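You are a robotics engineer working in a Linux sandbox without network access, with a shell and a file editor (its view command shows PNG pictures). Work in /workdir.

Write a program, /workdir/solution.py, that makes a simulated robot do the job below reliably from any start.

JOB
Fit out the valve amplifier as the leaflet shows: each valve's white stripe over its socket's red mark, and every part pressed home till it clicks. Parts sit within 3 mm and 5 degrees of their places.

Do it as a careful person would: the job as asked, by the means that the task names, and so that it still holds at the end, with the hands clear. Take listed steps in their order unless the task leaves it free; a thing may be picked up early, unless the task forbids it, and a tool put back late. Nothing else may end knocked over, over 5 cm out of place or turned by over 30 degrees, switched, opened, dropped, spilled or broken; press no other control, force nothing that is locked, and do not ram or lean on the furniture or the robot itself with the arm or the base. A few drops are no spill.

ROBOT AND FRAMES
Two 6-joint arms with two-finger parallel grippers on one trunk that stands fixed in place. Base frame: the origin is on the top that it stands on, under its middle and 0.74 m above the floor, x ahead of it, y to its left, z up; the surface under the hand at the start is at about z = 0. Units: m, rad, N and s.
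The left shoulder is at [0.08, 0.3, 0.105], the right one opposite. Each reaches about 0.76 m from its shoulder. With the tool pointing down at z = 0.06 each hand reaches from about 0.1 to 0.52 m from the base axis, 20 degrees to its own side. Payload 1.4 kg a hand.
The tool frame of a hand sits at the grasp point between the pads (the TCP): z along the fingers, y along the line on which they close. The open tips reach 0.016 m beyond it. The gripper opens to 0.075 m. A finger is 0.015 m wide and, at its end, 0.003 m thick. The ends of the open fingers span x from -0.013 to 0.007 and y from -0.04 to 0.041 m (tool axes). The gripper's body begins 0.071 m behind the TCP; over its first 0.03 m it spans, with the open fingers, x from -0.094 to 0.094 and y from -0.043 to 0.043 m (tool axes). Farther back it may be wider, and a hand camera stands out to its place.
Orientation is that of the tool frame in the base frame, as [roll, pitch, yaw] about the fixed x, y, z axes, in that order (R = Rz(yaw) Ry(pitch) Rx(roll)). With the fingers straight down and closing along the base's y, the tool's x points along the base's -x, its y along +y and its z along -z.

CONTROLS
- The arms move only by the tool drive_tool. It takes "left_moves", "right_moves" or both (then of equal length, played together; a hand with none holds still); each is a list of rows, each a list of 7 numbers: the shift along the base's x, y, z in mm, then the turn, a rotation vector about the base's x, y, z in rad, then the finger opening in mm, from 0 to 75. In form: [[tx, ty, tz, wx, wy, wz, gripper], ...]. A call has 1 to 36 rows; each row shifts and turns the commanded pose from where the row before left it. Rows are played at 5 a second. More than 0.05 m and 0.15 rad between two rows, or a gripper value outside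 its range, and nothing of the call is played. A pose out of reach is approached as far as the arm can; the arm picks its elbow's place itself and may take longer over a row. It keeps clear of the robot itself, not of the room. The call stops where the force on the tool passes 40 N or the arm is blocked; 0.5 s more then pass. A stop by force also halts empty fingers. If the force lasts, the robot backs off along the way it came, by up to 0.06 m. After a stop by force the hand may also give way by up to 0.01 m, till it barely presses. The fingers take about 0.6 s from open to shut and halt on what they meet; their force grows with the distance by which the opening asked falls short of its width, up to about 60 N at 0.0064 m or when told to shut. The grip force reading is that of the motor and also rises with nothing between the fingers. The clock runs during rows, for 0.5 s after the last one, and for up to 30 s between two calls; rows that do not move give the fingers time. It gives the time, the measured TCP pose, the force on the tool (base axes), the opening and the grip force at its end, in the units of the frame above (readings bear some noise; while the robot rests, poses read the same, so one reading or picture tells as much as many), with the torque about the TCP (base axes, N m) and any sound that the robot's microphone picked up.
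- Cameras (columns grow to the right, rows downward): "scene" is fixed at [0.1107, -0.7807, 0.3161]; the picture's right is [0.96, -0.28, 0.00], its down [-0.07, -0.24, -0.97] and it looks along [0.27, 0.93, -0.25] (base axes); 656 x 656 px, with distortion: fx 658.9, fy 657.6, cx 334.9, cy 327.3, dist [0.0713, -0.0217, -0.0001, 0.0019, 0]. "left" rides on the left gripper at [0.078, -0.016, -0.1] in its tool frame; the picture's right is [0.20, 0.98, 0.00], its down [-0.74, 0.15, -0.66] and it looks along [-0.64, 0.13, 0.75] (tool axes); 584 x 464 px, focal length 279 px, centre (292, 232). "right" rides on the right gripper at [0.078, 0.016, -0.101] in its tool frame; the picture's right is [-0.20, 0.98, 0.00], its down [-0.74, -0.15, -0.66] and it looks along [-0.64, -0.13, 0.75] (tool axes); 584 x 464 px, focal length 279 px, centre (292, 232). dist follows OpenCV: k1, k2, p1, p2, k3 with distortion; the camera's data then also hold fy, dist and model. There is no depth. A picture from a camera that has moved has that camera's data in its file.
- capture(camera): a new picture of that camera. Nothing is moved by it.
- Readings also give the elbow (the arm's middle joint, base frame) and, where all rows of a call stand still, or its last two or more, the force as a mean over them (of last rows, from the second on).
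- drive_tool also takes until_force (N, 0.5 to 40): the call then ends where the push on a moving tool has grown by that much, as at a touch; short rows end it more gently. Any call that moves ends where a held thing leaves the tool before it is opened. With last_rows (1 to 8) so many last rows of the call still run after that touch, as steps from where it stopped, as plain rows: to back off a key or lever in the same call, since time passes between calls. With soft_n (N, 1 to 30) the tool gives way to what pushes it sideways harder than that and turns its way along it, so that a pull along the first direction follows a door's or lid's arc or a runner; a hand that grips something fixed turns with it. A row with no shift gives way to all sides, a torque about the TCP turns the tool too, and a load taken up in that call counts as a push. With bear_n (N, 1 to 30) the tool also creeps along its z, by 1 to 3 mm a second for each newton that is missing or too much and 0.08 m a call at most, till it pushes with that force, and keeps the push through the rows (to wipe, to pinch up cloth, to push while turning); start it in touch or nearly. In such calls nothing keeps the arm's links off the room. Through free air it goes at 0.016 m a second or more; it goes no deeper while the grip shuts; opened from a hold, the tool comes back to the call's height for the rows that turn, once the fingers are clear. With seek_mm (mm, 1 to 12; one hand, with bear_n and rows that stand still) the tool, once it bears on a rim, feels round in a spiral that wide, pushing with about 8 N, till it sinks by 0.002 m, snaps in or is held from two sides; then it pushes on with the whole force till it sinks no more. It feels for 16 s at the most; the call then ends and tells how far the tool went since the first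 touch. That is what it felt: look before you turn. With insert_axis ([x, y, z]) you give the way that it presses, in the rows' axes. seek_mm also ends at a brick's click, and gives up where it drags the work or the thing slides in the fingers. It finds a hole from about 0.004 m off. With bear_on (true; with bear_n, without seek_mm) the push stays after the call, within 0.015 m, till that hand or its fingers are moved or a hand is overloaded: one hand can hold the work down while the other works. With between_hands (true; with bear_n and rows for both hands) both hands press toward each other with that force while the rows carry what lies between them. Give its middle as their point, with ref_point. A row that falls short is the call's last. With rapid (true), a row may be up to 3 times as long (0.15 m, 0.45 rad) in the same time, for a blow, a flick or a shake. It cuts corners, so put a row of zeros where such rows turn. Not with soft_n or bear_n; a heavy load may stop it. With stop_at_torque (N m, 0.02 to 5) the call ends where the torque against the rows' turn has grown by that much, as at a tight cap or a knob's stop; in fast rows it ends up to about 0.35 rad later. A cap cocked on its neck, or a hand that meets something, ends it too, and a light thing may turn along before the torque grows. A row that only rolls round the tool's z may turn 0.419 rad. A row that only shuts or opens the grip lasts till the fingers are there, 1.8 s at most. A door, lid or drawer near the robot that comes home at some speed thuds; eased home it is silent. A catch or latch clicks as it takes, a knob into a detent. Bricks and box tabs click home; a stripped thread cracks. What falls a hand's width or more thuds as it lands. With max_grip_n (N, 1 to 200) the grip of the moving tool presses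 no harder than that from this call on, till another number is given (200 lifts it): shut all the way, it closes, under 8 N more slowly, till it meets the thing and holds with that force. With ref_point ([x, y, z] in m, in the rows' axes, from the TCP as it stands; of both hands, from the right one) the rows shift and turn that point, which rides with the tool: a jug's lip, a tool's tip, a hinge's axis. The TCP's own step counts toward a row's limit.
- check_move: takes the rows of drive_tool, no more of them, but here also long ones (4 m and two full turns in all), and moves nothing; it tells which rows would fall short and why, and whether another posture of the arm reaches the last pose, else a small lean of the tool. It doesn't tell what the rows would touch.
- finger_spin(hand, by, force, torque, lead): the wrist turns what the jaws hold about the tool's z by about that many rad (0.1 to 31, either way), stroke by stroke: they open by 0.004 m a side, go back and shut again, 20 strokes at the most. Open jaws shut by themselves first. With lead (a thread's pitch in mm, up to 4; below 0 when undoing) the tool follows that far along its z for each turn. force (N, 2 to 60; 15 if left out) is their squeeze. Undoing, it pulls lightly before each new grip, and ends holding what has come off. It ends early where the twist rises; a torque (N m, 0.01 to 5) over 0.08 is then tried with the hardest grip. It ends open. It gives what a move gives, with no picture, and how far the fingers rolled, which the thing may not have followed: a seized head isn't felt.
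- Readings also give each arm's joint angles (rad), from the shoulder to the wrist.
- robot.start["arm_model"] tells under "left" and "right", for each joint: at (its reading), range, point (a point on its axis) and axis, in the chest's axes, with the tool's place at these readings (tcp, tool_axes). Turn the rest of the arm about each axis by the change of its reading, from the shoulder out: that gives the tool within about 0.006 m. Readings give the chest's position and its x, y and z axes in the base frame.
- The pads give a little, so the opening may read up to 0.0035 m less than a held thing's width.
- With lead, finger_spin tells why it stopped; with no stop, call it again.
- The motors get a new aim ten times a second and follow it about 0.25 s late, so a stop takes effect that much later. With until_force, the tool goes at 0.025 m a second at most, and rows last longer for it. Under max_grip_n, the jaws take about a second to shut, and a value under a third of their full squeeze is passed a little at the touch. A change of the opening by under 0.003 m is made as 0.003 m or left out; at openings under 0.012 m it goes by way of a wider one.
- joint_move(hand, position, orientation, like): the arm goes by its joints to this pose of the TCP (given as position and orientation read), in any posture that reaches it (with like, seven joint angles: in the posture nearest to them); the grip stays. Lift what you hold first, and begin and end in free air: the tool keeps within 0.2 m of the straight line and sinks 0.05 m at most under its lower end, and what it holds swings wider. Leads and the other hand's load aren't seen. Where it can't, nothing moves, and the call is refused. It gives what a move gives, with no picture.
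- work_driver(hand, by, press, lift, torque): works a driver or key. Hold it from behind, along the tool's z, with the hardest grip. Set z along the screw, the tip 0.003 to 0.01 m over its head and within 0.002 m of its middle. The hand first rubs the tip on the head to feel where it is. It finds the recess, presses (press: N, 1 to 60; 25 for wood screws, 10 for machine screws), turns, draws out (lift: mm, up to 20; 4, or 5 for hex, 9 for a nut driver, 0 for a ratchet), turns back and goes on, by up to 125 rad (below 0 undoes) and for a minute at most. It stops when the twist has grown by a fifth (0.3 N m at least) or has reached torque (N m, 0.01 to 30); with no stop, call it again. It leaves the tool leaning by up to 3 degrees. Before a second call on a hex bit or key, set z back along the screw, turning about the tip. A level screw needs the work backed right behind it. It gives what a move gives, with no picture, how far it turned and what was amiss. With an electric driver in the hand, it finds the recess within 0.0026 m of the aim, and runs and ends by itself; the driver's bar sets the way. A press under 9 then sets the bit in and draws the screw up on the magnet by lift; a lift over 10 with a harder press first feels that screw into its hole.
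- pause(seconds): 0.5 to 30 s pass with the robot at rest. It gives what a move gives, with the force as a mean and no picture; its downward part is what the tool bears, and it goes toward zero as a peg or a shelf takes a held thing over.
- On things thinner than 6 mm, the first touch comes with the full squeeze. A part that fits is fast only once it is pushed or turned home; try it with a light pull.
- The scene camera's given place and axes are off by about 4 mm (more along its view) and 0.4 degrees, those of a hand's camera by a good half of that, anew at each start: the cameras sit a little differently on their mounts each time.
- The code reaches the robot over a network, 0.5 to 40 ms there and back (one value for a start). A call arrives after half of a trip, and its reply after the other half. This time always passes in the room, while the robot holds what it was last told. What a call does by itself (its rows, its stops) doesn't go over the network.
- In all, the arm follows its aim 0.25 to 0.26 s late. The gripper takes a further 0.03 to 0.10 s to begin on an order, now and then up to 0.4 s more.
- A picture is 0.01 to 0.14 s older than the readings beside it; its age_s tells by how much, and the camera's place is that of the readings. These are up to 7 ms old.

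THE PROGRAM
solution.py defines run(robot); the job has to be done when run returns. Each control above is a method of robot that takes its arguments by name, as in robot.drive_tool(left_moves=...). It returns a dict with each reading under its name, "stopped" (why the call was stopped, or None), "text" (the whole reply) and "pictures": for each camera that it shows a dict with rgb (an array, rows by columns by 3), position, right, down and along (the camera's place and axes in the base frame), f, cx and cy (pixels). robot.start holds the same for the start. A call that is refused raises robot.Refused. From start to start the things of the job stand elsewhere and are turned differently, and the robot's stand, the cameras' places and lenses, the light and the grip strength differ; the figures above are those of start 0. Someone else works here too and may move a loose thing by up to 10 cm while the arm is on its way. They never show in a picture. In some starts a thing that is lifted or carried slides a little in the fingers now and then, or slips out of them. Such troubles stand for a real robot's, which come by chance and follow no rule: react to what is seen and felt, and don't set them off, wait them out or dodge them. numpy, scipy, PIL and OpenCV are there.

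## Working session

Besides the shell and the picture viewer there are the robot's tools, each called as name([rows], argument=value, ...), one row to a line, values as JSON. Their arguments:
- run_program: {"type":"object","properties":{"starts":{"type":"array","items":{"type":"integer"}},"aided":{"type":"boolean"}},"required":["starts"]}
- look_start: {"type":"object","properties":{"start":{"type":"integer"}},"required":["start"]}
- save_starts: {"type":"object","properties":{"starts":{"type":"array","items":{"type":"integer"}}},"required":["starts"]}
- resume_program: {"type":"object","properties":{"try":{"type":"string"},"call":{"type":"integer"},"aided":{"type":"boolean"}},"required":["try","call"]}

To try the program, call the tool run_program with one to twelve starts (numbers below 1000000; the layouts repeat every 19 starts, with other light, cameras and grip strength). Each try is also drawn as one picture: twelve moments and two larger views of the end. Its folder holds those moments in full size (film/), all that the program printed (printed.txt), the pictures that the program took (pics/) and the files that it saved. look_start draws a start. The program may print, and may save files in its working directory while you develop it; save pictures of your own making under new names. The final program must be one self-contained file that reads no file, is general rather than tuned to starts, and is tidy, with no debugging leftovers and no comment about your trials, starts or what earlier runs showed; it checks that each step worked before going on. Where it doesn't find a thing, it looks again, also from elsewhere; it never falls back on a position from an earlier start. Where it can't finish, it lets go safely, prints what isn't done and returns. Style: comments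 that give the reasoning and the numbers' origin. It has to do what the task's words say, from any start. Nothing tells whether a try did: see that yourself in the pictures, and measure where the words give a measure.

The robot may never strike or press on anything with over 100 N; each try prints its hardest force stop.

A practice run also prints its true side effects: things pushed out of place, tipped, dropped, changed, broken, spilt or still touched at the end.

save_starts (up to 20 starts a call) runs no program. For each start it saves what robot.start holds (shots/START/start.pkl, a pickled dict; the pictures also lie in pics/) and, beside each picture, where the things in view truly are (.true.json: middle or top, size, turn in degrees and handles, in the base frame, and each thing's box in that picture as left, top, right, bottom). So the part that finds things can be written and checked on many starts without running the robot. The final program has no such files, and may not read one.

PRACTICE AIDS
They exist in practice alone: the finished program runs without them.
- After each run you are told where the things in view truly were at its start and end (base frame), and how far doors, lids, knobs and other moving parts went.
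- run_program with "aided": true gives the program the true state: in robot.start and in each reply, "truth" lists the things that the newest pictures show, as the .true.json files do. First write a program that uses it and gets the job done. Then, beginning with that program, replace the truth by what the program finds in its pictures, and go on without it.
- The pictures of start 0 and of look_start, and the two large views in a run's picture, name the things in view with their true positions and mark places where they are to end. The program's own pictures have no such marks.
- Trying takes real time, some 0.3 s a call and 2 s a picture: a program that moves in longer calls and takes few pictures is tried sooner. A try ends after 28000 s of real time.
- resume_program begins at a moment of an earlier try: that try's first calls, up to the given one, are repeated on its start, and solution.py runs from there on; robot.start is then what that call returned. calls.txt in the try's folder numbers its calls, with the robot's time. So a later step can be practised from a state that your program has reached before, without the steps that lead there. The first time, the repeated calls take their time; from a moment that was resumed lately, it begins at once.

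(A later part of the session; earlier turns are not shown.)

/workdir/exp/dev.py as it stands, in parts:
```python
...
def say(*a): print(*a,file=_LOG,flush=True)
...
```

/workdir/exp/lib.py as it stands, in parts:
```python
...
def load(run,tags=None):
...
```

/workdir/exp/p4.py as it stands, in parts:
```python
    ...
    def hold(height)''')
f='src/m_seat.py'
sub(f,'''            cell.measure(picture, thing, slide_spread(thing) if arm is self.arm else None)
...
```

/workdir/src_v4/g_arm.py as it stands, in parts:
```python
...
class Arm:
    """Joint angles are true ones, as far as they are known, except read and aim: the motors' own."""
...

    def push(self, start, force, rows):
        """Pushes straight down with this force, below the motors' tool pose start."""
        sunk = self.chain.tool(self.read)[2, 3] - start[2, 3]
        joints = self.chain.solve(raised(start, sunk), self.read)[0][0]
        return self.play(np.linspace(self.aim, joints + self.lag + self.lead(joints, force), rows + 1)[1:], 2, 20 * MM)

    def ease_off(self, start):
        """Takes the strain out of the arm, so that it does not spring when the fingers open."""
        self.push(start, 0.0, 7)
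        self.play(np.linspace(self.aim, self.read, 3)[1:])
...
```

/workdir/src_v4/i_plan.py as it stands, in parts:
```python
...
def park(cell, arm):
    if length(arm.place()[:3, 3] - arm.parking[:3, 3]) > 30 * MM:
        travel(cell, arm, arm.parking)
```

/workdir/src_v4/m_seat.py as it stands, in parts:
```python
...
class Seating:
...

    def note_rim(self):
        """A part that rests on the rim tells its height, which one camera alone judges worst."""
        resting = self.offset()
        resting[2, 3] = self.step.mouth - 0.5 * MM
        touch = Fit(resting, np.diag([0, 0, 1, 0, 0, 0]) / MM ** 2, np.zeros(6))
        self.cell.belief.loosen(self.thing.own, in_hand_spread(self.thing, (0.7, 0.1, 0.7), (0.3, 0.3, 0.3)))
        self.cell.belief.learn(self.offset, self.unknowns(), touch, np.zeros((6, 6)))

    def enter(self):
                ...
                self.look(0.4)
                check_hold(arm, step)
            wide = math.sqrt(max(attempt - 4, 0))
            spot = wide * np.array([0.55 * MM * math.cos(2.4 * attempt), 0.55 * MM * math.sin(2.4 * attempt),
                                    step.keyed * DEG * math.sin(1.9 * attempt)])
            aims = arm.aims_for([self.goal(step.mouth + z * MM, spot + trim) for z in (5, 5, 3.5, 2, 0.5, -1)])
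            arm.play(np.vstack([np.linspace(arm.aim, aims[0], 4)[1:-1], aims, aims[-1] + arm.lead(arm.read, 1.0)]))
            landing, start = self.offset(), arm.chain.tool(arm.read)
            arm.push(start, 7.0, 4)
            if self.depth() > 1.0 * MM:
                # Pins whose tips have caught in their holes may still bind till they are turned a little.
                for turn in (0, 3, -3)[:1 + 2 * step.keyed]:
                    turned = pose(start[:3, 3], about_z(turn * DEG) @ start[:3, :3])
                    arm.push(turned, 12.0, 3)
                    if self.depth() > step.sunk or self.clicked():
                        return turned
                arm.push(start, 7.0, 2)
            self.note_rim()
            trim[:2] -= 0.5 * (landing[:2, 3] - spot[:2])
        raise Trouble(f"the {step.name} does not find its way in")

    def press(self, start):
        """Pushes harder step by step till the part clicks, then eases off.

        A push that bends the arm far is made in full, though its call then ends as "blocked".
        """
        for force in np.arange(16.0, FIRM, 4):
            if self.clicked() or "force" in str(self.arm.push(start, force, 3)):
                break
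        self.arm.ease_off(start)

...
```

```bash
cd /workdir && cat src/i_plan.py src/h_cell.py && grep -n "refused" src/*.py && grep -n "other arm" runs/*/log.txt | cut -c1-200 | awk -F: '{print $1}' | uniq -c
```

```text
# ---------------------------------------------------------------- free ways

def solid_balls(solid):
    """Balls that stand for a carried cylinder: along its axis, and small ones round its two rims."""
    radius, small = solid.half[0], 3 * MM
    ring = (radius - small) * np.array([[math.cos(a), math.sin(a)] for a in np.arange(8) * 45 * DEG])
    rows = [[x, y, z, small] for x, y in ring for z in (small, solid.height - small)]
    rows += [[0, 0, z, radius] for z in np.arange(radius, solid.height - radius, radius / 2)]
    rows = np.array(rows)
    return np.c_[apply(solid.place, rows[:, :3]), rows[:, 3]]


class Room:
    """What an arm has to keep clear of, as things stand now."""

    # Clutter that is not part of the job goes unseen. Away from the places where it works, the
    # hand therefore keeps above the height of the job's own things, and higher still at the back
    # of the table, where the leaflet stands. Only the fingers go lower than the rim of a tray.
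    CLUTTER, BACK, RIM = 0.15, 0.5, 0.014
    # The robot's post, like its arms' plinths and shoulders, is as wide as check_move takes it to be.
    POST = [cylinder(0, 0, 64, 0, 100), Solid(pose([-0.012, 0, 0.08], turn_by([0, -20 * DEG, 0])), 0.044, 0.6)]

    def __init__(self, cell, arm, opening=None, besides=(), work=(), carrying=True, postures=None):
        self.arm, self.opening = arm, arm.opening() if opening is None else opening
        other = cell.other(arm)
        self.body = self.POST + [each.plinth for each in cell.arms]
        self.solids = [solid for thing in cell.things if thing is not arm.load and thing not in besides
                       for solid in thing.solids()]
        self.work = np.reshape(work, (-1, 3))
        centres, radii = other.balls(np.array([other.joints()] if postures is None else postures), other.opening())
        big = radii > 10 * MM
        self.neighbour = centres[:, big].reshape(-1, 3), np.tile(radii[big], len(centres))
        self.load = np.zeros((0, 4))
        if arm.load and carrying:
            self.load = np.vstack([solid_balls(solid.moved(arm.load.own.value)) for solid in arm.load.kind.solids])

    def balls(self, joints):
        """Those of the load and then of the arm, whose last twelve fill the forearm and upper arm."""
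        centres, radii = self.arm.balls(joints, self.opening)
        tool = self.arm.tool(joints)
        load = self.load[:, :3] @ np.swapaxes(tool[:, :3, :3], 1, 2) + tool[:, None, :3, 3]
        return np.concatenate([load, centres], 1), np.r_[self.load[:, 3], radii]

    @staticmethod
    def distances(solids, centres):
        out = np.ones(centres.shape[:-1])
        for solid in solids:
            near = length(centres - solid.middle()) < solid.size() + 0.09
            out[near] = np.minimum(out[near], solid.distance(centres[near]))
        return out

    def own_gap(self, joints):
        """The clearance to the robot's own body, which it judges by its motors' readings."""
        arm, read = self.arm, joints - self.arm.offsets.value
        centres, radii = self.balls(read)
        centres = apply(inverse(arm.foot.value), centres)
        hand, shoulder = centres[:, :-12], arm.chain.pivots(arm.chain.links(read))[:, 1:2]
        gaps = np.min([self.distances(self.body, hand), length(hand - shoulder) - 0.052,
                       length(hand[:, :, None] - centres[:, None, -6:]).min(2) - 0.037], 0) - radii[:-12]
        links = self.distances(self.POST, centres[:, -12:]) - radii[-12:]
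        # Where the robot has once refused to go on, the arm keeps 0.15 rad away.
        refused = 0.1 * (length(read[:, None] - arm.refused) - 0.15)
        return np.concatenate([gaps, links, refused], 1).min(1)

    def gap(self, joints):
        """The least clearance in each posture."""
        if len(joints) > 60:
            return np.concatenate([self.gap(some) for some in np.array_split(joints, 1 + len(joints) // 50)])
        centres, radii = self.balls(joints)
        outer, big = centres[:, :-6], radii > 10 * MM
        # The fingertips have to come close to the table for a knob, so for them it counts as lower.
        gaps = centres[..., 2] + np.where(big, -self.RIM, 14 * MM)
        away = length(outer[..., None, :2] - self.work[:, :2]).min(-1, initial=1.0)
        gaps[:, :-6] -= np.clip(away - 0.15, 0, self.CLUTTER + 1.4 * np.maximum(outer[..., 0] - self.BACK, 0))
        gaps = np.minimum(gaps, self.distances(self.solids, centres)) - radii
        apart = length(centres[:, big, None] - self.neighbour[0]) - radii[big, None] - self.neighbour[1]
        # The robot itself refuses to bring its arms nearer to each other than about 30 mm.
        return np.min([gaps.min(1), self.own_gap(joints), apart.min((1, 2)) - 0.03], 0)

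    def route(self, start, goal, margin):
        """Postures that lead from start to goal, or None.

        Two trees of free ways grow at random from the two ends till they meet; then that way is
        pulled taut. The margin is kept everywhere but near an end that is tighter than that.
        """
        chain, offsets = self.arm.chain, self.arm.offsets.value
        ends, random = np.array([start, goal]), np.random.default_rng(len(self.arm.refused))
        tight, slack = self.gap(ends) - 1 * MM, min(0.08, *chain.slack(ends - offsets) - 0.02)

        def free(path):
            needed = np.minimum((tight + 0.03 * length(path[:, None] - ends)).min(1), margin)
            return (self.gap(path) >= needed) & (chain.slack(path - offsets) > slack)

        def line(a, b):
            return np.linspace(a, b, 2 + int(np.abs(b - a).max() / 0.04))[1:]
        trees = [start[None]], [goal[None]]
        for turn in range(1500):
            mine, other = trees[turn % 2], trees[1 - turn % 2]
            way = mine[random.integers(len(mine))]
            if turn:
                onward = line(way[-1], way[-1] + random.uniform(0.05, 0.4) * random.normal(size=6))
                onward = onward[:np.argmin(np.r_[chain.tool(onward)[:, 2, 3] < 0.36, False])]
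                if len(onward) < 2 or not free(onward[:2]).all():
                    continue
                way = np.vstack([way, onward[:np.argmin(np.r_[free(onward), False])]])
                mine.append(way)
            nearest = min(other, key=lambda way_there: length(way_there[-1] - way[-1]))
            bridge = line(way[-1], nearest[-1])
            if free(bridge[::5]).all() and free(bridge).all():
                path = np.vstack([way, bridge[:-1], nearest[::-1]])[::-1 if turn % 2 else 1]
                break
        else:
            return None
        for _ in range(80 * bool(turn)):
            # Some of the joints go straight between two points of the way, if they can.
            i, k = np.sort(random.choice(len(path), 2, replace=False))
            taut = np.where(random.random(6) < 0.6, np.linspace(path[i], path[k], k + 1 - i), path[i:k + 1])
            if free(taut[::5]).all() and free(taut).all():
                path[i:k + 1] = taut
        return path[1:]


def travel(cell, arm, goal, opening=None, margin=15 * MM):
    """Takes the tool to a pose. Out of a tight spot, and into one, it goes slowly and plumb."""
    opening = arm.order if opening is None else opening
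    room = Room(cell, arm, max(opening, arm.opening()), work=[arm.place()[:3, 3], goal[:3, 3]])
    lifts = np.arange(0, 0.17, 0.02)
    ladders = []
    for end, seed in ((arm.place(), arm.joints()), (goal, None)):
        joints, slack = arm.solve(np.array([raised(end, lift) for lift in lifts]), seed)
        count = np.argmax(np.r_[slack[0] > 0 or seed is not None, slack[1:] > 0.04, False] == 0)
        if not count:
            raise NoWay(f"the {arm.side} arm does not reach")
        gaps = room.gap(joints[:count])
        ladders.append((joints[:count], int(np.argmax(np.minimum(gaps, margin + 8 * MM) - 0.01 * lifts[:count]))))
    (start, up), (end, down) = ladders
    route = room.route(start[up], end[down], margin)
    if route is None:
        raise NoWay(f"the {arm.side} arm has no free way")
    if up:
        arm.go(raised(arm.place(), lifts[up]))
    if opening != arm.order:
        # The fingers may still straddle a part, so they keep their opening till they are in the clear.
        tight = np.argmax(np.r_[room.gap(route)[:-1] > 12 * MM, True])
        if tight:
            arm.follow(route[:tight], room.gap)
        arm.order, route = opening, route[tight:]
    arm.follow(route, room.gap)
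    if down:
        arm.go(goal)


def park(cell, arm):
    if length(arm.place()[:3, 3] - arm.parking[:3, 3]) > 30 * MM:
        travel(cell, arm, arm.parking)


# ---------------------------------------------------------------- the work cell

def fit_noise(place):
    """The error that all edges of one fit have in common, from what the outlines leave out.

    An outline that is a little too wide or too narrow shifts the thing along the line of sight.
    """
    sight = np.r_[inverse(place)[:3, 3], 0, 0, 0]
    return spread_of(np.array([0.2, 0.2, 0.3]), 0.15) + 0.006 ** 2 * np.outer(sight, sight)


class Shot(Picture):
    """A picture from a hand. Its camera's pose gets better as the arm's errors become known."""

    def __init__(self, cell, arm):
        super().__init__(cell.capture(arm))
        self.arm, self.angles, self.backlash = arm, arm.read, arm.backlash.value
        self.neighbour = cell.other(arm).shape()
        mask_own_hand(self, arm.lens.value, arm.opening())
        if arm.load and isinstance(arm.load.kind, Drum):
            # A knob stands out in front of the fingers, whose mask would cover most of it.
            kind = arm.load.kind
            rims = [[(kind.widest + 2) * math.cos(a), (kind.widest + 2) * math.sin(a), z]
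                    for a in np.arange(0, 360, 15) * DEG for z in (-2, kind.height + 2)]
            pixels = self.pixels(apply(inverse(arm.lens.value) @ arm.load.own.value, MM * np.array(rims)))
            cv2.fillConvexPoly(self.open, cv2.convexHull(np.rint(pixels).astype(np.int32)), 1)

    def fresh(self):
        return length(self.arm.read - self.angles) < 0.002

    def camera(self):
        arm = self.arm
        if self.fresh():
            return arm.place() @ arm.lens.value
        return arm.foot.value @ arm.chain.tool(self.angles + self.backlash + arm.offsets.value) @ arm.lens.value


class Cell:
    def __init__(self, robot):
        self.robot, self.state, self.clicks, self.popped = robot, robot.start, 0, False
        self.belief, self.things, self.amplifier = Belief(), [], None
        # The knobs that may have fallen over, and the point above which each was last known to be.
        self.fallen = {}
        self.arms = [Arm(self, "left"), Arm(self, "right")]

    def hear(self, reply):
        heard = str(reply.get("heard"))
        self.clicks += "snap" in heard or "click" in heard
        self.popped |= "pop" in heard
        return reply

    def drive(self, **order):
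        try:
            self.state = self.hear(self.robot.drive_tool(**order))
        except self.robot.Refused as refusal:
            raise Trouble(f"the robot has refused a move ({refusal})") from refusal
        for arm in self.arms:
            arm.take_readings()
        return self.state

    def capture(self, arm):
        return self.hear(self.robot.capture(camera=arm.side))["pictures"][arm.side]

    def other(self, arm):
        return self.arms[1 - self.arms.index(arm)]

    def add(self, kind, place, spread):
        self.things.append(Thing(self.belief, kind, place, spread))
        return self.things[-1]

    def loose(self):
        """The parts that stand on the table or a tray."""
        return [thing for thing in self.things if not thing.bearer and thing.kind in PARTS]

    def fitted(self):
        return [thing for thing in self.things if thing.bearer is self.amplifier]

    def find_fingers(self, arm):
        """Measures the camera's place on the hand from the open fingers in its picture."""
        def table(eye):
            out = Outline(eye)
            OpenFingers().draw(out)
            return out.table()

        def seen():
            return inverse(arm.lens.value)
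        fit = search_outline(Picture(self.capture(arm)), table, seen(), self.belief.spread_in(seen, [arm.lens]))
        if fit.holds(SURE):
            self.belief.learn(seen, [arm.lens], fit, spread_of(0.4, 0.5))
        return fit.holds(SURE)

    def outline(self, kind, place, neighbour, thing=None):
        """Gives the table of the edges of a kind, or a thing, at a place, as far as the other
        things and the neighbouring arm leave them in view."""
        back = inverse(place)
        screens = kind.cores + [neighbour.moved(back)]
        for other in self.things:
            if other is not thing:
                relative = other.own.value if thing and other.bearer is thing else back @ other.place()
                screens += [screen.moved(relative) for screen in other.kind.screens]

        def table(eye):
            out = Outline(eye)
            kind.draw(out)
            return out.table(screens)
        return table

    def measure(self, picture, thing, jump=None, least=PLAIN, start=None):
        """Fits a thing near where it is expected, and learns from it if enough of it shows.

        jump is the covariance of a sudden move, such as a slide in the fingers. It is allowed for
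        only where the picture speaks for one. start is a pose in the camera's frame to fit from,
        if there is a better one than that expected.
        """
        arm = picture.arm
        unknowns = list(dict.fromkeys(arm.unknowns() + [arm.lens] + thing.unknowns()))

        def seen():
            return inverse(picture.camera()) @ thing.place()
        outline = self.outline(thing.kind, thing.place(), picture.neighbour, thing)
        noise = fit_noise(seen())
        if not picture.fresh():
            noise = noise + spread_of(1.0, 0.3, inverse(seen())[:3, 3])
        spread = self.belief.spread_in(seen, unknowns) + noise
        reach = 2 * spread + spread_of(1.0, 0.5)
        fit = search_outline(picture, outline, *((seen(), reach) if start is None else (start, spread_of(3, 1))))
        if jump is not None:
            # A part in the fingers may have slid down by more than one search reaches.
            drops = np.arange(-7, min(36, thing.kind.height), 7) if thing is arm.load else [0]
            fits = [search_outline(picture, outline, seen() @ pose(-drop * MM * UP), reach + jump) for drop in drops]
            far = max(fits, key=lambda fit: fit.share)
            if far.share > max(fit.share + 0.07, 0.45):
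                fit = far
            step = step_between(seen(), fit.place)
            if fit.holds(least) and plausibility(fit, seen(), spread + jump) > plausibility(fit, seen(), spread) + 6:
                self.belief.loosen(thing.own, jump + np.outer(step, step))
        fit.good = fit.holds(least)
        if fit.good:
            self.belief.learn(seen, unknowns, fit, noise)
        return fit
src/g_arm.py:36:        self.refused = np.zeros((0, 6))
src/g_arm.py:125:                self.refused = np.vstack([self.refused, self.aim])
src/h_cell.py:58:            raise Trouble(f"the robot has refused a move ({refusal})") from refusal
src/i_plan.py:63:        # Where the robot has once refused to go on, the arm keeps 0.15 rad away.
src/i_plan.py:64:        refused = 0.1 * (length(read[:, None] - arm.refused) - 0.15)
src/i_plan.py:65:        return np.concatenate([gaps, links, refused], 1).min(1)
src/i_plan.py:89:        ends, random = np.array([start, goal]), np.random.default_rng(len(self.arm.refused))
     21 runs/053_start290/log.txt
```

```bash
cd /workdir && cat exp/dev.py exp/rp.py exp/sum.py exp/build.py; cat src/j_grasp.py
```

```text
import pickle, time as _time, traceback
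np.set_printoptions(precision=1,suppress=True,linewidth=200)
_LOG=open('log.txt','w')
def say(*a): print(*a,file=_LOG,flush=True)
def overlay(picture,items,S=2,gamma=0.7):
    im=cv2.resize(((picture.rgb[...,::-1]/255)**gamma*255).astype(np.uint8),None,fx=S,fy=S,interpolation=cv2.INTER_CUBIC)
    for table,place in items:
        s=EdgeSearch(picture,table,place,3)
        if not len(s.points): continue
        gap,tr=s.pull(s.shift(place),0.8)
        for p,t in zip(s.pixels,tr):
            cv2.circle(im,tuple(np.rint(((p+0.5)*S-0.5)*8).astype(int)),8,(0,255,0) if t>0.6 else (0,0,255),-1,cv2.LINE_AA,3)
    return np.ascontiguousarray(im[::-1,::-1])
def lean_of(a): return math.acos(min(1.0,a[2,2]))
U6=np.array([1e3]*3+[57.3]*3)
class Spy:
    def __init__(s,robot): s.r=robot; s.Refused=robot.Refused; s.start=robot.start; s.n=0; s.truth=robot.start.get('truth'); s.pics=[]; s.calls=[]; s.last=robot.start
    def __getattr__(s,name):
        def call(**k):
            r=getattr(s.r,name)(**k); s.n+=1
            if r.get('truth'): s.truth=r['truth']
            s.calls.append((name,k,r))
            if name=='capture': s.pics.append((s.n,k['camera'],r,s.last))
            else:
                s.last=r
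                h='left' if 'left_moves' in k or k.get('hand')=='left' else 'right'
                extra={a:b for a,b in r.items() if not a.startswith(('left_','right_','chest')) and 'joints allow' not in a and a not in('text','time','truth','pictures','stops so far') and b}
                say('  #%d'%s.n,h[0],len(k.get(h+'_moves',[])),np.array(r[h+'_position'])*1e3,'F',np.array(r.get(h+'_mean force',r[h+'_wrist_force'])),'w%.1f'%(r[h+'_gripper_width']*1e3),extra or '')
            return r
        return call
    def save(s): pickle.dump(s.pics,open('log.pkl','wb')); pickle.dump([(n,k,r) for n,k,r in s.calls if n!='capture'],open('moves.pkl','wb'))
NAMES={'amplifier':'valve amplifier','large valve':'large valve','small valve':'small valve','guard':'valve guard','shield can':'shield can','brass knob':'balance knob','silver knob':'volume knob'}
def true_place(t,kind):
    z=t['foot_top_z'][0]+(0.014 if isinstance(kind,Valve) else 0)
    return upright(*t['centre'][:2],z,t['yaw']*DEG)
def truth_of(cell,thing):
    c=[t for t in cell.robot.truth or [] if t['name']==NAMES.get(thing.kind.name)]
    if not c: return None
    return min(c,key=lambda t: length(np.array(t['centre'][:2])-thing.place()[:2,3]))
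def fmt(P): return '%s y%.1f l%.1f'%(P[:3,3]*1e3,yaw_of(P)/DEG,lean_of(P)/DEG)
def from_truth(cell):
    out={}
    for kind in (AMPLIFIER,LARGE_VALVE,SMALL_VALVE,GUARD,CAN,BRASS_KNOB,SILVER_KNOB):
        out[kind]=[cell.add(kind,true_place(t,kind),spread_of(np.array([0.4,0.4,0.4]),np.array([0.2,0.2,1 if kind is not GUARD else 3]))) for t in sorted(cell.robot.truth,key=lambda t:t['centre'][0]) if t['name']==NAMES[kind.name]]
    return out
#HOOKS
def hook(owner,name,after=None,before=None):
    old=owner[name] if isinstance(owner,dict) else getattr(owner,name)
    def new(*a,**k):
        if before: before(*a,**k)
        r=old(*a,**k)
        if after: after(r,*a,**k)
        return r
    if isinstance(owner,dict): owner[name]=new
    else: setattr(owner,name,new)
G=globals(); DEV={}
def _pre(cell,p,t,*a,**k): DEV['was']=inverse(p.camera())@t.place(); DEV['cell']=cell
def _m(f,cell,p,t,*a,**k):
    tr=truth_of(cell,t) if t.kind.name in NAMES else None
    rel=''; step=DEV.get('step')
    if isinstance(t.bearer,Arm) and step is not None:
        rel='rel '+fmt(inverse(cell.amplifier.place()@step.seat)@t.place())
        ta=truth_of(cell,cell.amplifier)
        if ta: DEV['amp']=true_place(ta,AMPLIFIER)
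        if tr and 'amp' in DEV: rel+=' T '+str((inverse(DEV['amp']@step.seat)@true_place(tr,t.kind))[:3,3]*1e3)+' y%.0f l%s'%(wrap(tr['yaw']*DEG-yaw_of(DEV['amp']))/DEG,tr['tilt'])
    elif tr: rel=fmt(t.place())+' | T %s %s %s'%(np.rint(np.array(tr['centre'][:2]+tr['foot_top_z'][:1])*1e3),tr['yaw'],tr['tilt'])
    else: rel=fmt(t.place())
    if f.found>0: say('  see #%d'%p.n,p.arm.side[0],t.kind.name[:9],'%.2f %.0f'%(f.share,f.found),'' if f.good else 'BAD','sur',step_between(DEV['was'],f.place)*U6,rel)
    p.items=getattr(p,'items',[])+[(cell.outline(t.kind,t.place(),p.neighbour,t)(inverse(f.place)[:3,3]),f.place)]
    if DEV.get('shown') is not None and DEV['shown'] is not p: flush()
    DEV['shown']=p
def flush():
    p=DEV.get('shown')
    if p is not None: cv2.imwrite('ov_%03d.jpg'%p.n,overlay(p,p.items))
hook(Cell,'measure',_m,_pre)
hook(Shot,'__init__',lambda r,s,cell,arm:setattr(s,'n',cell.robot.n))
hook(Cell,'find_fingers',lambda r,c,a:say('fingers',a.side,r))
hook(G,'fit_part',before=lambda cell,step:(DEV.update(step=step),say('=====',step.name,'t=%.0f'%cell.state['time'])))
hook(G,'take',before=lambda cell,thing,step,g,**k:say('== take',g.arm.side,'cost %.1f tilt %.0f heading %.0f put %.0f'%(g.cost,g.tilt/DEG,g.heading/DEG,g.put_heading/DEG)))
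hook(G,'twist',before=lambda cell,v,step,angle,g:say('== twist',angle/DEG))
hook(G,'bare_spots',lambda r,cell:say('== relay spots',len(r),r[:4,:2].ravel()*1e3))
hook(Seating,'call_helper',lambda r,s:len(s.eyes)<2 and say('== no helper'))
hook(G,'amplifier_in',lambda r,c,p:say('== amp',None if r is None else fmt(r[0])))
hook(G,'stripe_in',lambda r,c,p,v:r[0]>0.1 and say('  stripe #%d'%p.n,v.kind.name[:5],'%.0f %.2f %.0f'%(v.place()[0,3]*1e3,r[0],wrap(r[1])/DEG)))
def _ev(r,s,kind,yaw=None):
    if kind is STAND: return
    grid=s.spots(kind); DEV['ev']=(DEV['ev'] if yaw is not None else [])+[r]; fall=kind in s.cell.fallen
    if fall and len(DEV['ev'])<10: return
    r=np.array(DEV['ev'])*(1+np.exp(-(length((grid-s.cell.fallen[kind])[...,:2])/0.2)**2) if fall else 1)
    w,*i=np.unravel_index(np.argmax(r),r.shape); i=tuple(i); tr=[t['centre'] for t in s.cell.robot.truth or [] if t['name']==NAMES[kind.name]]
    say('  evid',kind.name[:6],len(s.pictures),'%.2f'%r.max(),grid[i]*1e3,'way',w,'rival %.2f'%r[:,length(grid-grid[i])>0.04].max(),tr if fall else '')
hook(G,'hole_in',lambda r,c,p,k,pl:r and say('  hole #%d %.2f'%(p.n,r),pl[:3,2]))
hook(Search,'underside',lambda r,s,k:say('== lie',fmt(k.place()),'T',(truth_of(s.cell,k) or {}).get('tilt')))
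hook(G,'stand_up',lambda r,*a:say('== stood up'))
hook(Search,'evidence',_ev)
hook(Search,'trays',lambda r,s,kind,spots:say('== trays',kind.name,[fmt(t.place()) for t in s.cell.things if t.kind is kind]))
hook(Seating,'note_rim',before=lambda s:say('   rim',fmt(s.offset()),'depth %.1f'%(s.depth()*1e3)))
hook(Seating,'enter',lambda r,s:say('   in',fmt(s.offset()),'depth %.1f'%(s.depth()*1e3)))
hook(Seating,'regrip',before=lambda s:say('== regrip'))
hook(Trouble,'__init__',before=lambda s,*a:say('== TROUBLE',a,[f.name for f in traceback.extract_stack()[4:-2] if f.name!='new']))
def _quit(r,s,*a):
    if isinstance(s,NoWay) or 'turned back' in a[0]: return
    DEV['troubles']=DEV.get('troubles',0)+1
    if 'to be seen' in a[0] or DEV['troubles']>4: raise KeyError(a[0])
hook(Trouble,'__init__',_quit)
_run=run
def run(robot):
    robot=Spy(robot); t=_time.process_time()
    try: _run(robot)
    except KeyError as e: print('QUIT',e)
    finally:
        robot.save(); flush(); import resource; say('== cpu %.0f %d'%(_time.process_time()-t,resource.getrusage(0).ru_maxrss//1000))
from lib import *
import time,json
_d=open('/workdir/exp/dev.py').read()
def say(*a): print(*a)
exec(_d[_d.index('U6='):_d.index('#HOOKS')])
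class Rep:
    def __init__(s,run):
        s.pics=pickle.load(open(glob.glob(f'/workdir/runs/{run}/log.pkl')[0],'rb')); n=int(run.split('start')[1])%19
        s.start=dict(pickle.load(open(f'/workdir/shots/{n}/start.pkl','rb')))
        for side in ('left','right'):
            j=json.load(open(f'/workdir/runs/{run}/pics/000_{side}.json')); s.start['pictures'][side]={**s.start['pictures'][side],**{k:v for k,v in j.items() if k in s.start['pictures'][side] and k!='rgb'}}
        s.truth=[]
    def capture(s,camera): return s.cur
def replay(run):
    """yields shots; the amplifier is put in from truth and measured in each"""
    r=Rep(run); cell=Cell(r)
    def shots():
        for i,(n,cam,reply,last) in enumerate(r.pics):
            arm=cell.arms[cam=='right']; before=[a.read for a in cell.arms]
            cell.state=last; [a.take_readings() for a in cell.arms]; r.cur=reply; r.truth=reply['truth']
            for a,b in zip(cell.arms,before): a.forget(a.read-b)
            if i<2:
                p=Picture(reply['pictures'][cam]); cell.belief.reset(arm.lens,inverse(arm.chain.tool(arm.read))@p.read,LENS_SPREAD)
                cell.find_fingers(arm)
            else:
                p=Shot(cell,arm); p.n=n; p.truth=reply['truth']; yield p
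    return r,cell,shots()
def true_amp(r):
    return true_place([t for _,_,x,_ in r.pics for t in x['truth'] if t['name']=='valve amplifier'][0],AMPLIFIER)
import sys,glob,re
for d in sorted(glob.glob(f'/workdir/runs/{sys.argv[1]}*')):
    L=open(d+'/log.txt').read().split('\n'); out=[]; rims=0; n=0
    for l in L:
        if l.startswith('====='):
            out.append('|'+l.split()[1][:3]+'@'+str(n))
        elif l.startswith('== take'): out.append(l.split()[2][0]+'t'+l.split()[6])
        elif l.startswith('   rim'): rims+=1
        elif l.startswith('   in'): out.append('r%d'%rims); rims=0
        elif l.startswith('== amp'): out.append('A' if 'None' not in l else 'a?')
        elif l.startswith('=='): out.append('<'+l[3:110 if 'TROUBLE' in l else 16]+'>')
        m=re.match(r'  #(\d+)',l)
        if m:
            n=int(m.group(1))
            if 'snap' in l: out.append('*')
            elif '{' in l: out.append('#%d'%n+l[l.index('{'):][:70])
    print(d.split('/')[-1],'L%d'%(int(d.split('start')[1])%19),' '.join(out)); print()
import glob,sys
src=''.join(open(f).read() for f in sorted(glob.glob('/workdir/src/[a-z]_*.py')))
for f in sys.argv[1:]: src+='\n\n'+open(f).read()
open('/workdir/solution.py','w').write(src)
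compile(src,'solution.py','exec')


# ---------------------------------------------------------------- how to hold a part

class Step:
    """One part of the leaflet: its seat on the amplifier and how it gets there (millimetres).

    grip is the TCP's height on the part; mouth is how far above its seat the part meets its
    guide, and clear how far above its seat it is free of everything. tilt is the hand's lean, in
    degrees, at which its camera has the part's foot in view.
    """

    def __init__(self, name, kind, seat, grip, mouth, clear, tilt):
        self.name, self.kind, self.seat = name, kind, upright(*np.array(seat) * MM)
        self.grip, self.mouth, self.clear, self.tilt = grip * MM, mouth * MM, clear * MM, tilt * DEG
        self.keyed = isinstance(kind, Valve)
        # Under 12 N a valve sinks 7 mm into its holes and the others 12 mm or more; on a rim, 2 mm.
        self.sunk = (4.5 if self.keyed else 8) * MM
        # How far it may slide down in the fingers and still be held by its straight flanks.
        self.leeway = min(12.0, kind.height / 5) * MM
        # The fingers need more play round a tall part, whose top is less sure than a knob's.
        self.opening = min(WIDE_OPEN, (2 * kind.widest + min(22, 10 + kind.height / 5)) * MM)
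        self.release = (2 * kind.widest + 9) * MM
        # How far the hand has to rise for its fingertips to be well above the part.
        self.exit = (kind.height + 24 - grip) * MM
        # How much higher up it may be held where there is no other way, as right beside a rim.
        self.spare = 5 * MM
        self.done, self.grasp, self.failed = False, None, []

    def over_seat(self, cell, thing):
        return length((cell.amplifier.place() @ self.seat - thing.place())[:2, 3]) < 20 * MM


def leaflet():
    """The steps in their order. A valve is held by the widest part of its glass, the others about
    as low as their neighbours leave room for, so that one that slides stays between the pads."""
    amp = AMPLIFIER
    y, top, deck = amp.SOCKET_Y, amp.SOCKET_TOP, amp.DECK
    return [Step("first large valve", LARGE_VALVE, (-68, y, top), 55, 14, 14, 30),
            Step("second large valve", LARGE_VALVE, (68, y, top), 55, 14, 14, 30),
            Step("small valve", SMALL_VALVE, (0, y, top), 47, 14, 14, 30),
            Step("shield can", CAN, (0, y, deck), 63, 16, 80, 30),
            Step("first guard", GUARD, (-68, y, deck), 87, 16, 109, 35),
            Step("second guard", GUARD, (68, y, deck), 87, 16, 109, 35),
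            Step("balance knob", BRASS_KNOB, (-amp.SHAFT_X, amp.SHAFT_Y, deck + 3), 20, 12, 12, 15),
            Step("volume knob", SILVER_KNOB, (amp.SHAFT_X, amp.SHAFT_Y, deck + 3), 20, 12, 12, 15)]


# The grasps that are weighed: every tilt with every heading, the latter counted from a yaw.
TILTS, HEADINGS = np.meshgrid(np.arange(-20, 81, 5) * DEG, np.arange(0, 360, 10) * DEG, indexing="ij")
# The hardest push that is planned for: push fits need up to 30 N, and the robot stops at 40 N.
FIRM = 33.0


def hold_costs(cell, arm, tools, rise, step, besides, push=0.0):
    """How awkward it is to hold a part with the tool at each of these poses, to open the fingers
    and to rise from there. Infinite where a joint would come to its end or the hand would touch.
    """
    costs, opening = np.zeros(len(tools)), step.release if push else step.opening
    room = Room(cell, arm, opening, besides, tools[0, :3, 3], carrying=False, postures=cell.other(arm).parked)
    for lift, room.opening in ((0, opening), (0, 2 * step.kind.widest * MM), (rise, opening), (rise / 2, opening)):
        left = np.flatnonzero(np.isfinite(costs))
        joints, slack = arm.solve(raised(tools[left], lift))
        if push and not lift:
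            # The robot holds the aims of a push to its limits, though the arm never gets there.
            aims = joints + arm.lead(joints, push)
            spare = np.minimum(arm.chain.slack(aims - arm.offsets.value), 10 * room.own_gap(aims))
            slack = np.minimum(slack, 0.05 + spare)
        gap = np.zeros(len(left))
        gap[slack > 0.06] = room.gap(joints[slack > 0.06])
        cost = np.clip(1 - slack / 0.3, 0, 1) ** 2 + 3 * np.clip(1 - gap / (18 * MM), 0, 1) ** 2
        costs[left] = np.where(gap > 2 * MM, np.maximum(costs[left], cost), np.inf)
    return costs


def grasp_costs(cell, arm, foot, grip, *more):
    """The same for each grasp of a thing that stands at foot."""
    tools = poses(foot[:3, 3] + grip * UP, tool_turn(HEADINGS.ravel() + yaw_of(foot), TILTS.ravel()))
    return hold_costs(cell, arm, tools, *more).reshape(TILTS.shape)


def hover_height(cell, foot, step):
    """How far a hand has to rise from holding a part at foot to be above all loose parts."""
    top = max(thing.place()[2, 3] + thing.kind.height * MM for thing in cell.loose())
    return top + 32 * MM - foot[2, 3] - step.grip


def pick_costs(cell, arm, thing, step, foot):
    costs = grasp_costs(cell, arm, foot, step.grip, hover_height(cell, foot, step), step, [thing])
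    # After a failure, another tilt gives another view and stiffness, and another heading may take
    # the fingers past something unseen, such as the rim of a tray.
    for grasp in step.failed:
        costs = costs + np.exp(-((TILTS - grasp.tilt) / (10 * DEG)) ** 2) * (grasp.arm is arm)
        costs = costs + 2 * np.cos(HEADINGS - grasp.heading) ** 4 * (not step.keyed)
    return costs


def seat_costs(cell, arm, thing, step):
    seat = cell.amplifier.place() @ step.seat
    costs = grasp_costs(cell, arm, seat, step.grip, max(step.clear + 25 * MM, step.exit), step, [thing], FIRM)
    # The camera is on the side that the hand comes from, and should have a valve's stripe in view.
    return costs + ((TILTS - step.tilt) / (45 * DEG)) ** 2 + 0.3 * step.keyed * (np.sin(HEADINGS) < 0.5)


class Grasp:
    """The best way for an arm to take a part from one place to another, given their costs.

    The headings count from the yaw of the part and of the other place. A valve keeps its heading.
    """

    def __init__(self, arm, picks, puts, keyed):
        costs = picks + (puts if keyed else puts.min(1, keepdims=True))
        row, column = np.unravel_index(np.argmin(costs), costs.shape)
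        self.arm, self.cost, self.tilt, self.heading = arm, costs[row, column], TILTS[row, 0], HEADINGS[0, column]
        self.put_heading = self.heading if keyed else HEADINGS[0, np.argmin(puts[row])]


def twists(arm, picks, seats, step):
    """The ways to turn a valve on its stand before it is taken: cost in all, angle, grasp."""
    for stroke in range(-17, 19):
        sweep = np.max([np.roll(picks, -k * np.sign(stroke), 1) for k in range(abs(stroke) + 1)], 0)
        grasp = Grasp(arm, sweep, ((TILTS - step.tilt) / (45 * DEG)) ** 2, True)
        yield grasp.cost / 2 + (np.roll(picks, -stroke, 1) + seats).min(), stroke * HEADINGS[0, 1], grasp
```

```bash
cd /workdir && grep -n "other arm" runs/053_start290/log.txt | head -3 | cut -c1-400; python3 - <<'E'
import pickle
m=pickle.load(open('runs/053_start290/moves.pkl','rb'))
for n,k,r in m:
    if 'other arm' in r['text']:
        print(n,r['stopped']); print(r['text'][:900]); break
E
python3 exp/sum.py 053 | cut -c1-700
```

```text
558:  #315 l 6 [364.3 124.8  83. ] F [ 0.  -0.8  3.3] w22.9 {'left hand out of reach, approached as far as the arm can': 'row 2 (row 2: the arm would meet the other arm; short by 0.005 m and 0.017 rad)'}
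561:  #317 l 6 [364.7 123.7  83.2] F [-1.7  1.   2.3] w22.9 {'left hand out of reach, approached as far as the arm can': 'row 1 (row 1: the arm would meet the other arm; short by 0.004 m and 0.017 rad)'}
564:  #319 l 6 [364.6 124.4  82.9] F [-1.4  0.9  2.1] w22.9 {'left hand out of reach, approached as far as the arm can': 'row 2 (row 2: the arm would meet the other arm; short by 0.005 m and 0.017 rad)'}
drive_tool None
time: 681.6
left_position: [0.3643, 0.1248, 0.083]
left_orientation: [-3.074, -0.203, -1.9]
left_wrist_force: [0.0, -0.8, 3.3]
left_moment: [0.03, 0.0, -0.01]
left_gripper_width: 0.0229
left_finger_force: 43.7
left_joint angles: [0.302, 0.236, 0.0, 1.782, 1.061, 1.367, 1.557]
left_elbow: [0.138, 0.2759, 0.3621]
left hand out of reach, approached as far as the arm can: row 2 (row 2: the arm would meet the other arm; short by 0.005 m and 0.017 rad)
right_position: [0.2153, 0.1066, 0.1975]
right_orientation: [-3.122, 0.754, -2.939]
right_wrist_force: [1.2, -1.4, 0.1]
right_moment: [0.0, 0.05, 0.01]
right_gripper_width: 0.0
right_finger_force: 13.8
right_joint angles: [1.384, 0.457, 0.0, 1.044, 1.319, 2.265, 1.072]
right_elbow: [0.0852, -0.1661, 0.342]
left joints allow a turn about the tool's z of: [0.0, -0.349]
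chest position: [-0.0001, 0.0002, 0.105]
chest axes: [[1.0, 0.0, 0.0], [0.0, 1.
053_start251 L4 A <trays tray ['> <trays washing> |fir@35 lt35 r0 * |sec@66 lt30 r3 * |sma@110 lt55 r0 * |shi@142 rt40 r0 * |fir@177 rt45 r0 * |sec@213 rt45 r1 * |bal@252 lt0 r0 * |vol@286 <relay spots 1> rt30 lt-10 r0 * <cpu 153 358>

053_start252 L5 A <trays tray ['> <trays washing> |fir@40 lt30 r2 * |sec@78 lt30 r2 * |sma@118 lt55 r0 * |shi@152 rt40 r1 * |fir@188 rt50 r1 * |sec@224 rt40 r1 * |bal@265 lt0 r0 * |vol@299 <relay spots 1> rt-15 lt-10 r6 * <cpu 160 388>

053_start253 L6 A <trays tray ['> <trays washing> |fir@41 lt30 r0 * |sec@74 lt30 r1 * |sma@113 lt45 r0 * |shi@150 lt45 * r0 |fir@186 lt50 r0 * |sec@222 rt45 r0 * |bal@257 lt-20 r0 * |vol@290 rt-15 r0 * <cpu 138 372>

053_start271 L5 A <trays tray ['> <trays washing> |fir@41 lt30 r1 * |sec@75 lt30 r0 * |sma@114 lt55 r0 * |shi@149 rt40 r1 * |fir@187 rt50 r2 * |sec@227 rt45 r1 * |bal@266 lt0 r0 * |vol@296 <relay spots 1> rt-15 lt-10 r0 * <cpu 158 374>

053_start290 L5 A <trays tray ['> <trays washing> |fir@42 lt30 r1 * |sec@76 lt30 r2 * |sma@117 lt55 r0 * |shi@151 rt40 r0 * |fir@183 rt50 r0 * |sec@217 rt45 r0 * |bal@255 lt0 <TROUBLE ('the brass knob is not where it was',) ['run', 'fit_part', 'take', 'check']> <trays tray ['> <trays washing> |bal@290 lt-10 #315{'left hand out of reach, approached as far as the arm can': 'row 2 (r #317{'left hand out of reach, approached as far as the arm can': 'row 1 (r #319{'left hand out of reach, approached as far as the arm can': 'row 2 (r #324{'left hand out of reach, approached as far as the arm can': 'row 2 (r #326{'left hand out of reach, approached as far as the arm can': 'row 2 (r #327{'left hand 

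053_start3007 L5 A <trays tray ['> <trays washing> |fir@81 lt30 r0 * |sec@116 lt30 r2 * |sma@155 lt55 r0 * |shi@186 rt40 r0 * |fir@217 rt50 r0 * |sec@250 rt40 r2 * |bal@292 lt0 r0 * |vol@323 <relay spots 1> rt-15 lt0 r0 * <cpu 202 522>
```

```bash
cd /workdir && python3 - <<'E'
import sys; sys.path.insert(0,'exp')
from ed import *
f='src/m_seat.py'
s=open(f).read()
s=s.replace('''    def note_rim(self):''','''    def push(self, start, force, rows):
        """The aims of a push lead the hand by far, so the robot may find the helper in their way."""
        stop = self.arm.push(start, force, rows)
        if "other arm" in str(stop) and len(self.eyes) > 1:
            park(self.cell, self.eyes.pop())
            stop = self.arm.push(start, force, rows)
        return stop

    def note_rim(self):''')
s=s.replace("            arm.push(start, 7.0, 4)","            self.push(start, 7.0, 4)")
s=s.replace("                    arm.push(turned, 12.0, 3)","                    self.push(turned, 12.0, 3)")
s=s.replace("                arm.push(start, 7.0, 2)","                self.push(start, 7.0, 2)")
s=s.replace('str(self.arm.push(start, force, 3))','str(self.push(start, force, 3))')
open(f,'w').write(s)
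E
grep -n "push(" src/m_seat.py; grep -n "evid silver" runs/053_start3007/log.txt | cut -c1-120; grep -n "see .*silver" runs/053_start3007/log.txt | head -5 | cut -c1-200; cat src/d_things.py | sed -n 95,200p
```

```text
61:    def push(self, start, force, rows):
63:        stop = self.arm.push(start, force, rows)
66:            stop = self.arm.push(start, force, rows)
95:            self.push(start, 7.0, 4)
100:                    self.push(turned, 12.0, 3)
103:                self.push(start, 7.0, 2)
114:            if self.clicked() or "force" in str(self.push(start, force, 3)):
60:  evid silver 9 0.02 [ 532. -311.    2.] way 0 rival 0.00 
64:  evid silver 10 0.02 [ 532. -311.    2.] way 0 rival 0.00 
68:  evid silver 11 0.00 [241. -23.   2.] way 0 rival 0.00 
71:  evid silver 12 0.03 [ 160. -305.    2.] way 0 rival 0.02 
74:  evid silver 13 0.03 [ 160. -305.    2.] way 0 rival 0.02 
77:  evid silver 14 0.03 [ 160. -305.    2.] way 0 rival 0.02 
81:  evid silver 15 0.03 [ 160. -305.    2.] way 0 rival 0.02 
85:  evid silver 16 0.03 [ 160. -305.    2.] way 0 rival 0.02 
89:  evid silver 17 0.02 [   4. -452.    2.] way 0 rival 0.01 
92:  evid silver 18 0.04 [ 157. -305.    2.] way 0 rival 0.01 
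95:  evid silver 19 0.04 [ 157. -305.    2.] way 0 rival 0.01 
98:  evid silver 20 0.04 [ 157. -305.    2.] way 0 rival 0.01 
102:  evid silver 21 0.04 [ 157. -305.    2.] way 0 rival 0.01 
106:  evid silver 22 0.04 [ 157. -305.    2.] way 0 rival 0.02 
110:  evid silver 23 0.04 [ 157. -305.    2.] way 0 rival 0.02 
114:  evid silver 24 0.04 [ 157. -305.    2.] way 0 rival 0.02 
118:  evid silver 25 0.04 [ 157. -305.    2.] way 0 rival 0.02 
121:  evid silver 26 0.04 [ 157. -305.    2.] way 0 rival 0.02 
123:  evid silver 27 0.04 [ 157. -305.    2.] way 0 rival 0.02 
127:  evid silver 28 0.08 [ 157. -302.    2.] way 0 rival 0.02 
128:  see #52 l silver kn 0.48 37  sur [ 0.2 -3.  -1.7 -0.3 -0.1 -0. ] [ 156.7 -303.     1.5] y0.0 l0.0 | T [ 161. -301.    0.] 9.0 0
129:  see #78 l silver kn 0.43 33  sur [ 0.1 -1.2 -1.8 -0.3 -0.1 -0. ] [ 156.4 -302.9    0.9] y-0.0 l0.1 | T [ 161. -301.    0.] 9.0 0
130:  see #36 l silver kn 0.44 34  sur [ 1.4 -4.  -2.1 -0.4  0.2  0.1] [ 156.7 -304.1    0.1] y-0.0 l0.1 | T [ 161. -301.    0.] 9.0 0
610:  see #332 r silver kn 0.72 54  sur [-2.5 -1.2  1.1 -0.2  0.2 -0. ] [ 155.5 -305.4    0.3] y-0.0 l0.1 | T [ 161. -301.    0.] 9.0 0
616:  see #338 r silver kn 0.69 52  sur [-0.5 -0.6 -0.9  0.3  0.8 -0. ] [ 155.4 -305.7   -0.1] y-0.0 l0.1 | T [ 161. -301.    0.] 9.0 0
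        out.flanks((0, 0), self.dome)
        out.flanks((0, 0), self.glass, DARK, 0.5)
        if -out.eye[1] > radius + 0.3 * abs(out.eye[0]):
            y = -radius - 0.4
            for side in (-1, 1):
                out.line([side * 1.69, y, 1.5], [side * 1.69, y, base - 0.6], [side, 0, 0], LIGHT, pitch=1.5)


class Guard:
    """A brass cage. Its three rings are drawn; the thin rods between them are not."""

    name, height, widest, stands, chance = "guard", 116.0, 24.7, 3.0, 0.2
    RINGS = [(0, 11.3, 24.7, 21.2), (56.1, 59.7, 24.7, 21.2), (100.5, 116, 24.4, 21.1)]
    solids, cores = [cylinder(0, 0, widest, 0, height)], []
    screens = [cylinder(0, 0, outer, low, high) for low, high, outer, _ in RINGS]

    def draw(self, out):
        for low, high, outer, inner in self.RINGS:
            out.flanks((0, 0), [(low, outer), (high, outer)], YELLOW)
            if out.eye[2] > high:
                out.ring(level(high), outer, YELLOW, half="far")
                out.ring(level(low), outer, YELLOW, half="near")
                out.bore(low, high, inner, -YELLOW)
        out.ring(level(self.height), 21.1, ANY, 0.5, half="far")
        out.ring(level(self.height), 24.4, ANY, 0.5, half="near")


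class Drum:
    """A plain cylinder, with holes of the given radii in its underside and its top."""

    stands, chance = 2.0, 0.3

    def __init__(self, name, radius, height, holes, colour=ANY):
        self.name, self.widest, self.height, self.holes, self.colour = name, radius, height, holes, colour
        self.solids = self.screens = [cylinder(0, 0, radius, 0, height)]
        self.cores = [cylinder(0, 0, radius - 0.7, 0, height - 0.2)]

    def draw(self, out):
        radius, end = self.widest, int(out.eye[2] > 0)
        near, far = level(end * self.height), level((1 - end) * self.height)
        out.ring(near, radius, self.colour, half="far")
        out.ring(near, radius, ANY, half="near")
        out.flanks((0, 0), [(1, radius), (self.height, radius)], self.colour)
        out.ring(far, radius, self.colour, 0.5, half="near")
        if self.holes[end]:
            out.ring(near, self.holes[end], DARK)


class Tray:
    """An open box with round corners and a rounded underside, filled up to the height heap."""

    WALL, FOOT = 5.0, 3.5

    def __init__(self, name, half, height, corner, colour, filling, heap=0.0):
        self.name, self.half, self.height, self.corner = name, np.array(half), height, corner
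        self.colour, self.filling = colour, filling
        x, y, wall = *half, self.WALL / 2
        self.solids = [box(side * (x - wall), 0, wall, y, 0, height) for side in (-1, 1)]
        self.solids += [box(0, side * (y - wall), x, wall, 0, height) for side in (-1, 1)]
        self.screens = self.cores = [box(0, 0, x - 25, y - 20, 0, heap)] * (heap > 0)
        self.solids += self.cores

    def sides(self):
        """For each side, counter-clockwise: the way it faces, and the two ends of its straight part."""
        ways = np.array([[1, 0], [0, 1], [-1, 0], [0, -1]])
        straight = self.half - self.corner
        return [(way, [way * self.half + end * way[::-1] * straight for end in (-1, 1)]) for way in ways]

    def draw(self, out):
        for way, (a, b) in self.sides():
            z = self.FOOT if way @ (out.eye[:2] - a) > 0 else self.height
            out.line([*a, z], [*b, z], [*way, 0], self.colour, pitch=5.0)


class OpenFingers:
    """The silhouette of the two fingers at their widest, in tool axes, as their own camera has it."""

    # z, how far the outer edge stands out from the pad, x of the pad's far edge
    EDGES = [(13, 2.25, -9.05), (7, 3.32, -14.56), (0, 4.56, -20.08), (-12, 6.65, -27.93), (-28, 13.21, -38.68)]

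    def draw(self, out):
        for side in (-1, 1):
            pad = side * 37.5
            for (z0, out0, x0), (z1, out1, x1) in zip(self.EDGES, self.EDGES[1:]):
                out.line([7.13, pad + side * out0, z0], [7.13, pad + side * out1, z1], [0, side, 0], DARK, pitch=1.5)
                out.line([x0, pad + side * 0.22, z0], [x1, pad + side * 0.22, z1], [-1, 0, 0], DARK, pitch=1.5)
            out.line([-4, pad, 16.49], [5, pad, 16.49], [0, 0, 1], DARK, pitch=1.0)


AMPLIFIER = Amplifier()
LARGE_VALVE = Valve("large valve", DARK, 15.64, 21.05, (32.8, 70.42), 11.79,
                    [(23, 14.28), (45, 16.98), (57, 18.21), (66, 17.78), (76, 13.5), (86.16, 12.4)],
                    [(86.16, 12.11), (89, 9.74), (92, 3.2), (93, 0.1)])
SMALL_VALVE = Valve("small valve", RED, 13.55, 16.03, (28.69, 49.23), 10.3,
                    [(18, 12.5), (54, 12.5), (59.31, 11.7)],
                    [(59.31, 11.43), (61, 8.5), (63, 4.5), (64, 0.1)])
GUARD = Guard()
CAN = Drum("shield can", 18.05, 86.0, (0, 6.54))
BRASS_KNOB = Drum("brass knob", 11.6, 20.0, (3.1, 0), BRASS)
SILVER_KNOB = Drum("silver knob", 15.5, 20.0, (3.1, 0))
STAND = Drum("stand", 20.1, 15.0, (0, 10.5))
TRAY = Tray("tray", (70.0, 150.0), 12.5, 10.0, YELLOW, YELLOW)
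BASKET = Tray("washing basket", (150.0, 116.0), 72.0, 25.0, LIGHT, TEAL, heap=112.0)
KNOBS = BRASS_KNOB, SILVER_KNOB
# The parts that are easiest to tell come first, so that they can't be taken for the others.
PARTS = GUARD, LARGE_VALVE, SMALL_VALVE, CAN, *KNOBS
```

```bash
cd /workdir && python3 exp/build.py exp/dev.py
```

```text
(no output)
```

run_program(starts=[290], aided=true)

```text
start 290: the program ran to its end; ended at 750 s after 348 calls; force stops 0; side effects: none; picture: runs/054_start290/film.png
truly, at the start (base frame, m): valve amplifier middle [0.328, 0.073, 0.048], turned -179.0 degrees; large valve middle [0.463, 0.275, 0.059], turned -84.0 degrees; large valve middle [0.393, 0.268, 0.059], turned -84.0 degrees; small valve middle [0.324, 0.26, 0.044], turned -84.0 degrees; shield can middle [0.329, -0.287, 0.047], turned -90.0 degrees; valve guard middle [0.484, -0.287, 0.062], turned -90.0 degrees; valve guard middle [0.404, -0.287, 0.062], turned -90.0 degrees; volume knob middle [0.161, -0.301, 0.01], turned 9.0 degrees; balance knob middle [0.249, 0.252, 0.014], turned -84.0 degrees; valve tray middle [0.358, 0.264, 0.01], turned -84.0 degrees; guard tray middle [0.374, -0.287, 0.007], turned -90.0 degrees; teal t-shirt middle [0.369, -0.532, 0.05], its own corners (two of the hem, then the upper outer ends) [[0.326, -0.63, 0.006], [0.345, -0.598, 0.005], [0.409, -0.628, 0.035], [0.394, -0.628, 0.008]], the middle of its top edge [0.391, -0.473, 0.083], 12% lying open; washing basket middle [0.375, -0.528, 0.035], turned 180.0 degrees; amplifier leaflet middle [0.631, 0.014, 0.133], turned -90.0 degrees
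truly, at the end (base frame, m): valve amplifier middle [0.328, 0.073, 0.048], turned -179.0 degrees; large valve middle [0.26, 0.075, 0.102], turned -179.0 degrees; large valve middle [0.396, 0.078, 0.102], turned -179.0 degrees; small valve middle [0.328, 0.076, 0.087], turned -179.0 degrees; shield can middle [0.328, 0.077, 0.089], turned 2.0 degrees; valve guard middle [0.26, 0.075, 0.104], turned -58.0 degrees; valve guard middle [0.396, 0.078, 0.104], turned -58.0 degrees; volume knob middle [0.291, 0.128, 0.059], turned 60.0 degrees; balance knob middle [0.363, 0.129, 0.059], turned -1.0 degrees; teal t-shirt middle [0.369, -0.532, 0.05], its own corners (two of the hem, then the upper outer ends) [[0.326, -0.63, 0.006], [0.345, -0.598, 0.005], [0.409, -0.628, 0.035], [0.394, -0.628, 0.008]], the middle of its top edge [0.391, -0.473, 0.083], 12% lying open; washing basket middle [0.375, -0.528, 0.035], turned 180.0 degrees; valve tray middle [0.358, 0.264, 0.01], turned -84.0 degrees; guard tray middle [0.374, -0.287, 0.007], turned -90.0 degrees
All parts have clicked home.
```

```bash
cd /workdir; python3 exp/sum.py 054 | cut -c1-900
```

```text
054_start290 L5 A <trays tray ['> <trays washing> |fir@38 lt30 r0 * |sec@69 lt30 r0 * |sma@100 lt55 r0 * |shi@135 rt40 r0 * |fir@167 rt50 r1 * |sec@207 rt45 r0 * |bal@244 lt0 * r0 |vol@275 <relay spots 1> rt-15 lt0 r0 * <cpu 221 376>
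```

```bash
cd /workdir && cat > exp/near.py <<'E'
_push=Arm.push
def _refuse(s,start,force,rows):
    step=DEV.get('step')
    wanted={'first large valve':7.0,'small valve':12.0,'shield can':7.0,'second guard':12.0,'balance knob':7.0,'volume knob':7.0}
    if step and wanted.get(step.name)==force and not getattr(step,'forced',False):
        step.forced=True; say('== forced'); return 'the arm would meet the other arm'
    return _push(s,start,force,rows)
Arm.push=_refuse
E
python3 exp/build.py exp/dev.py exp/near.py
```

```text
(no output)
```

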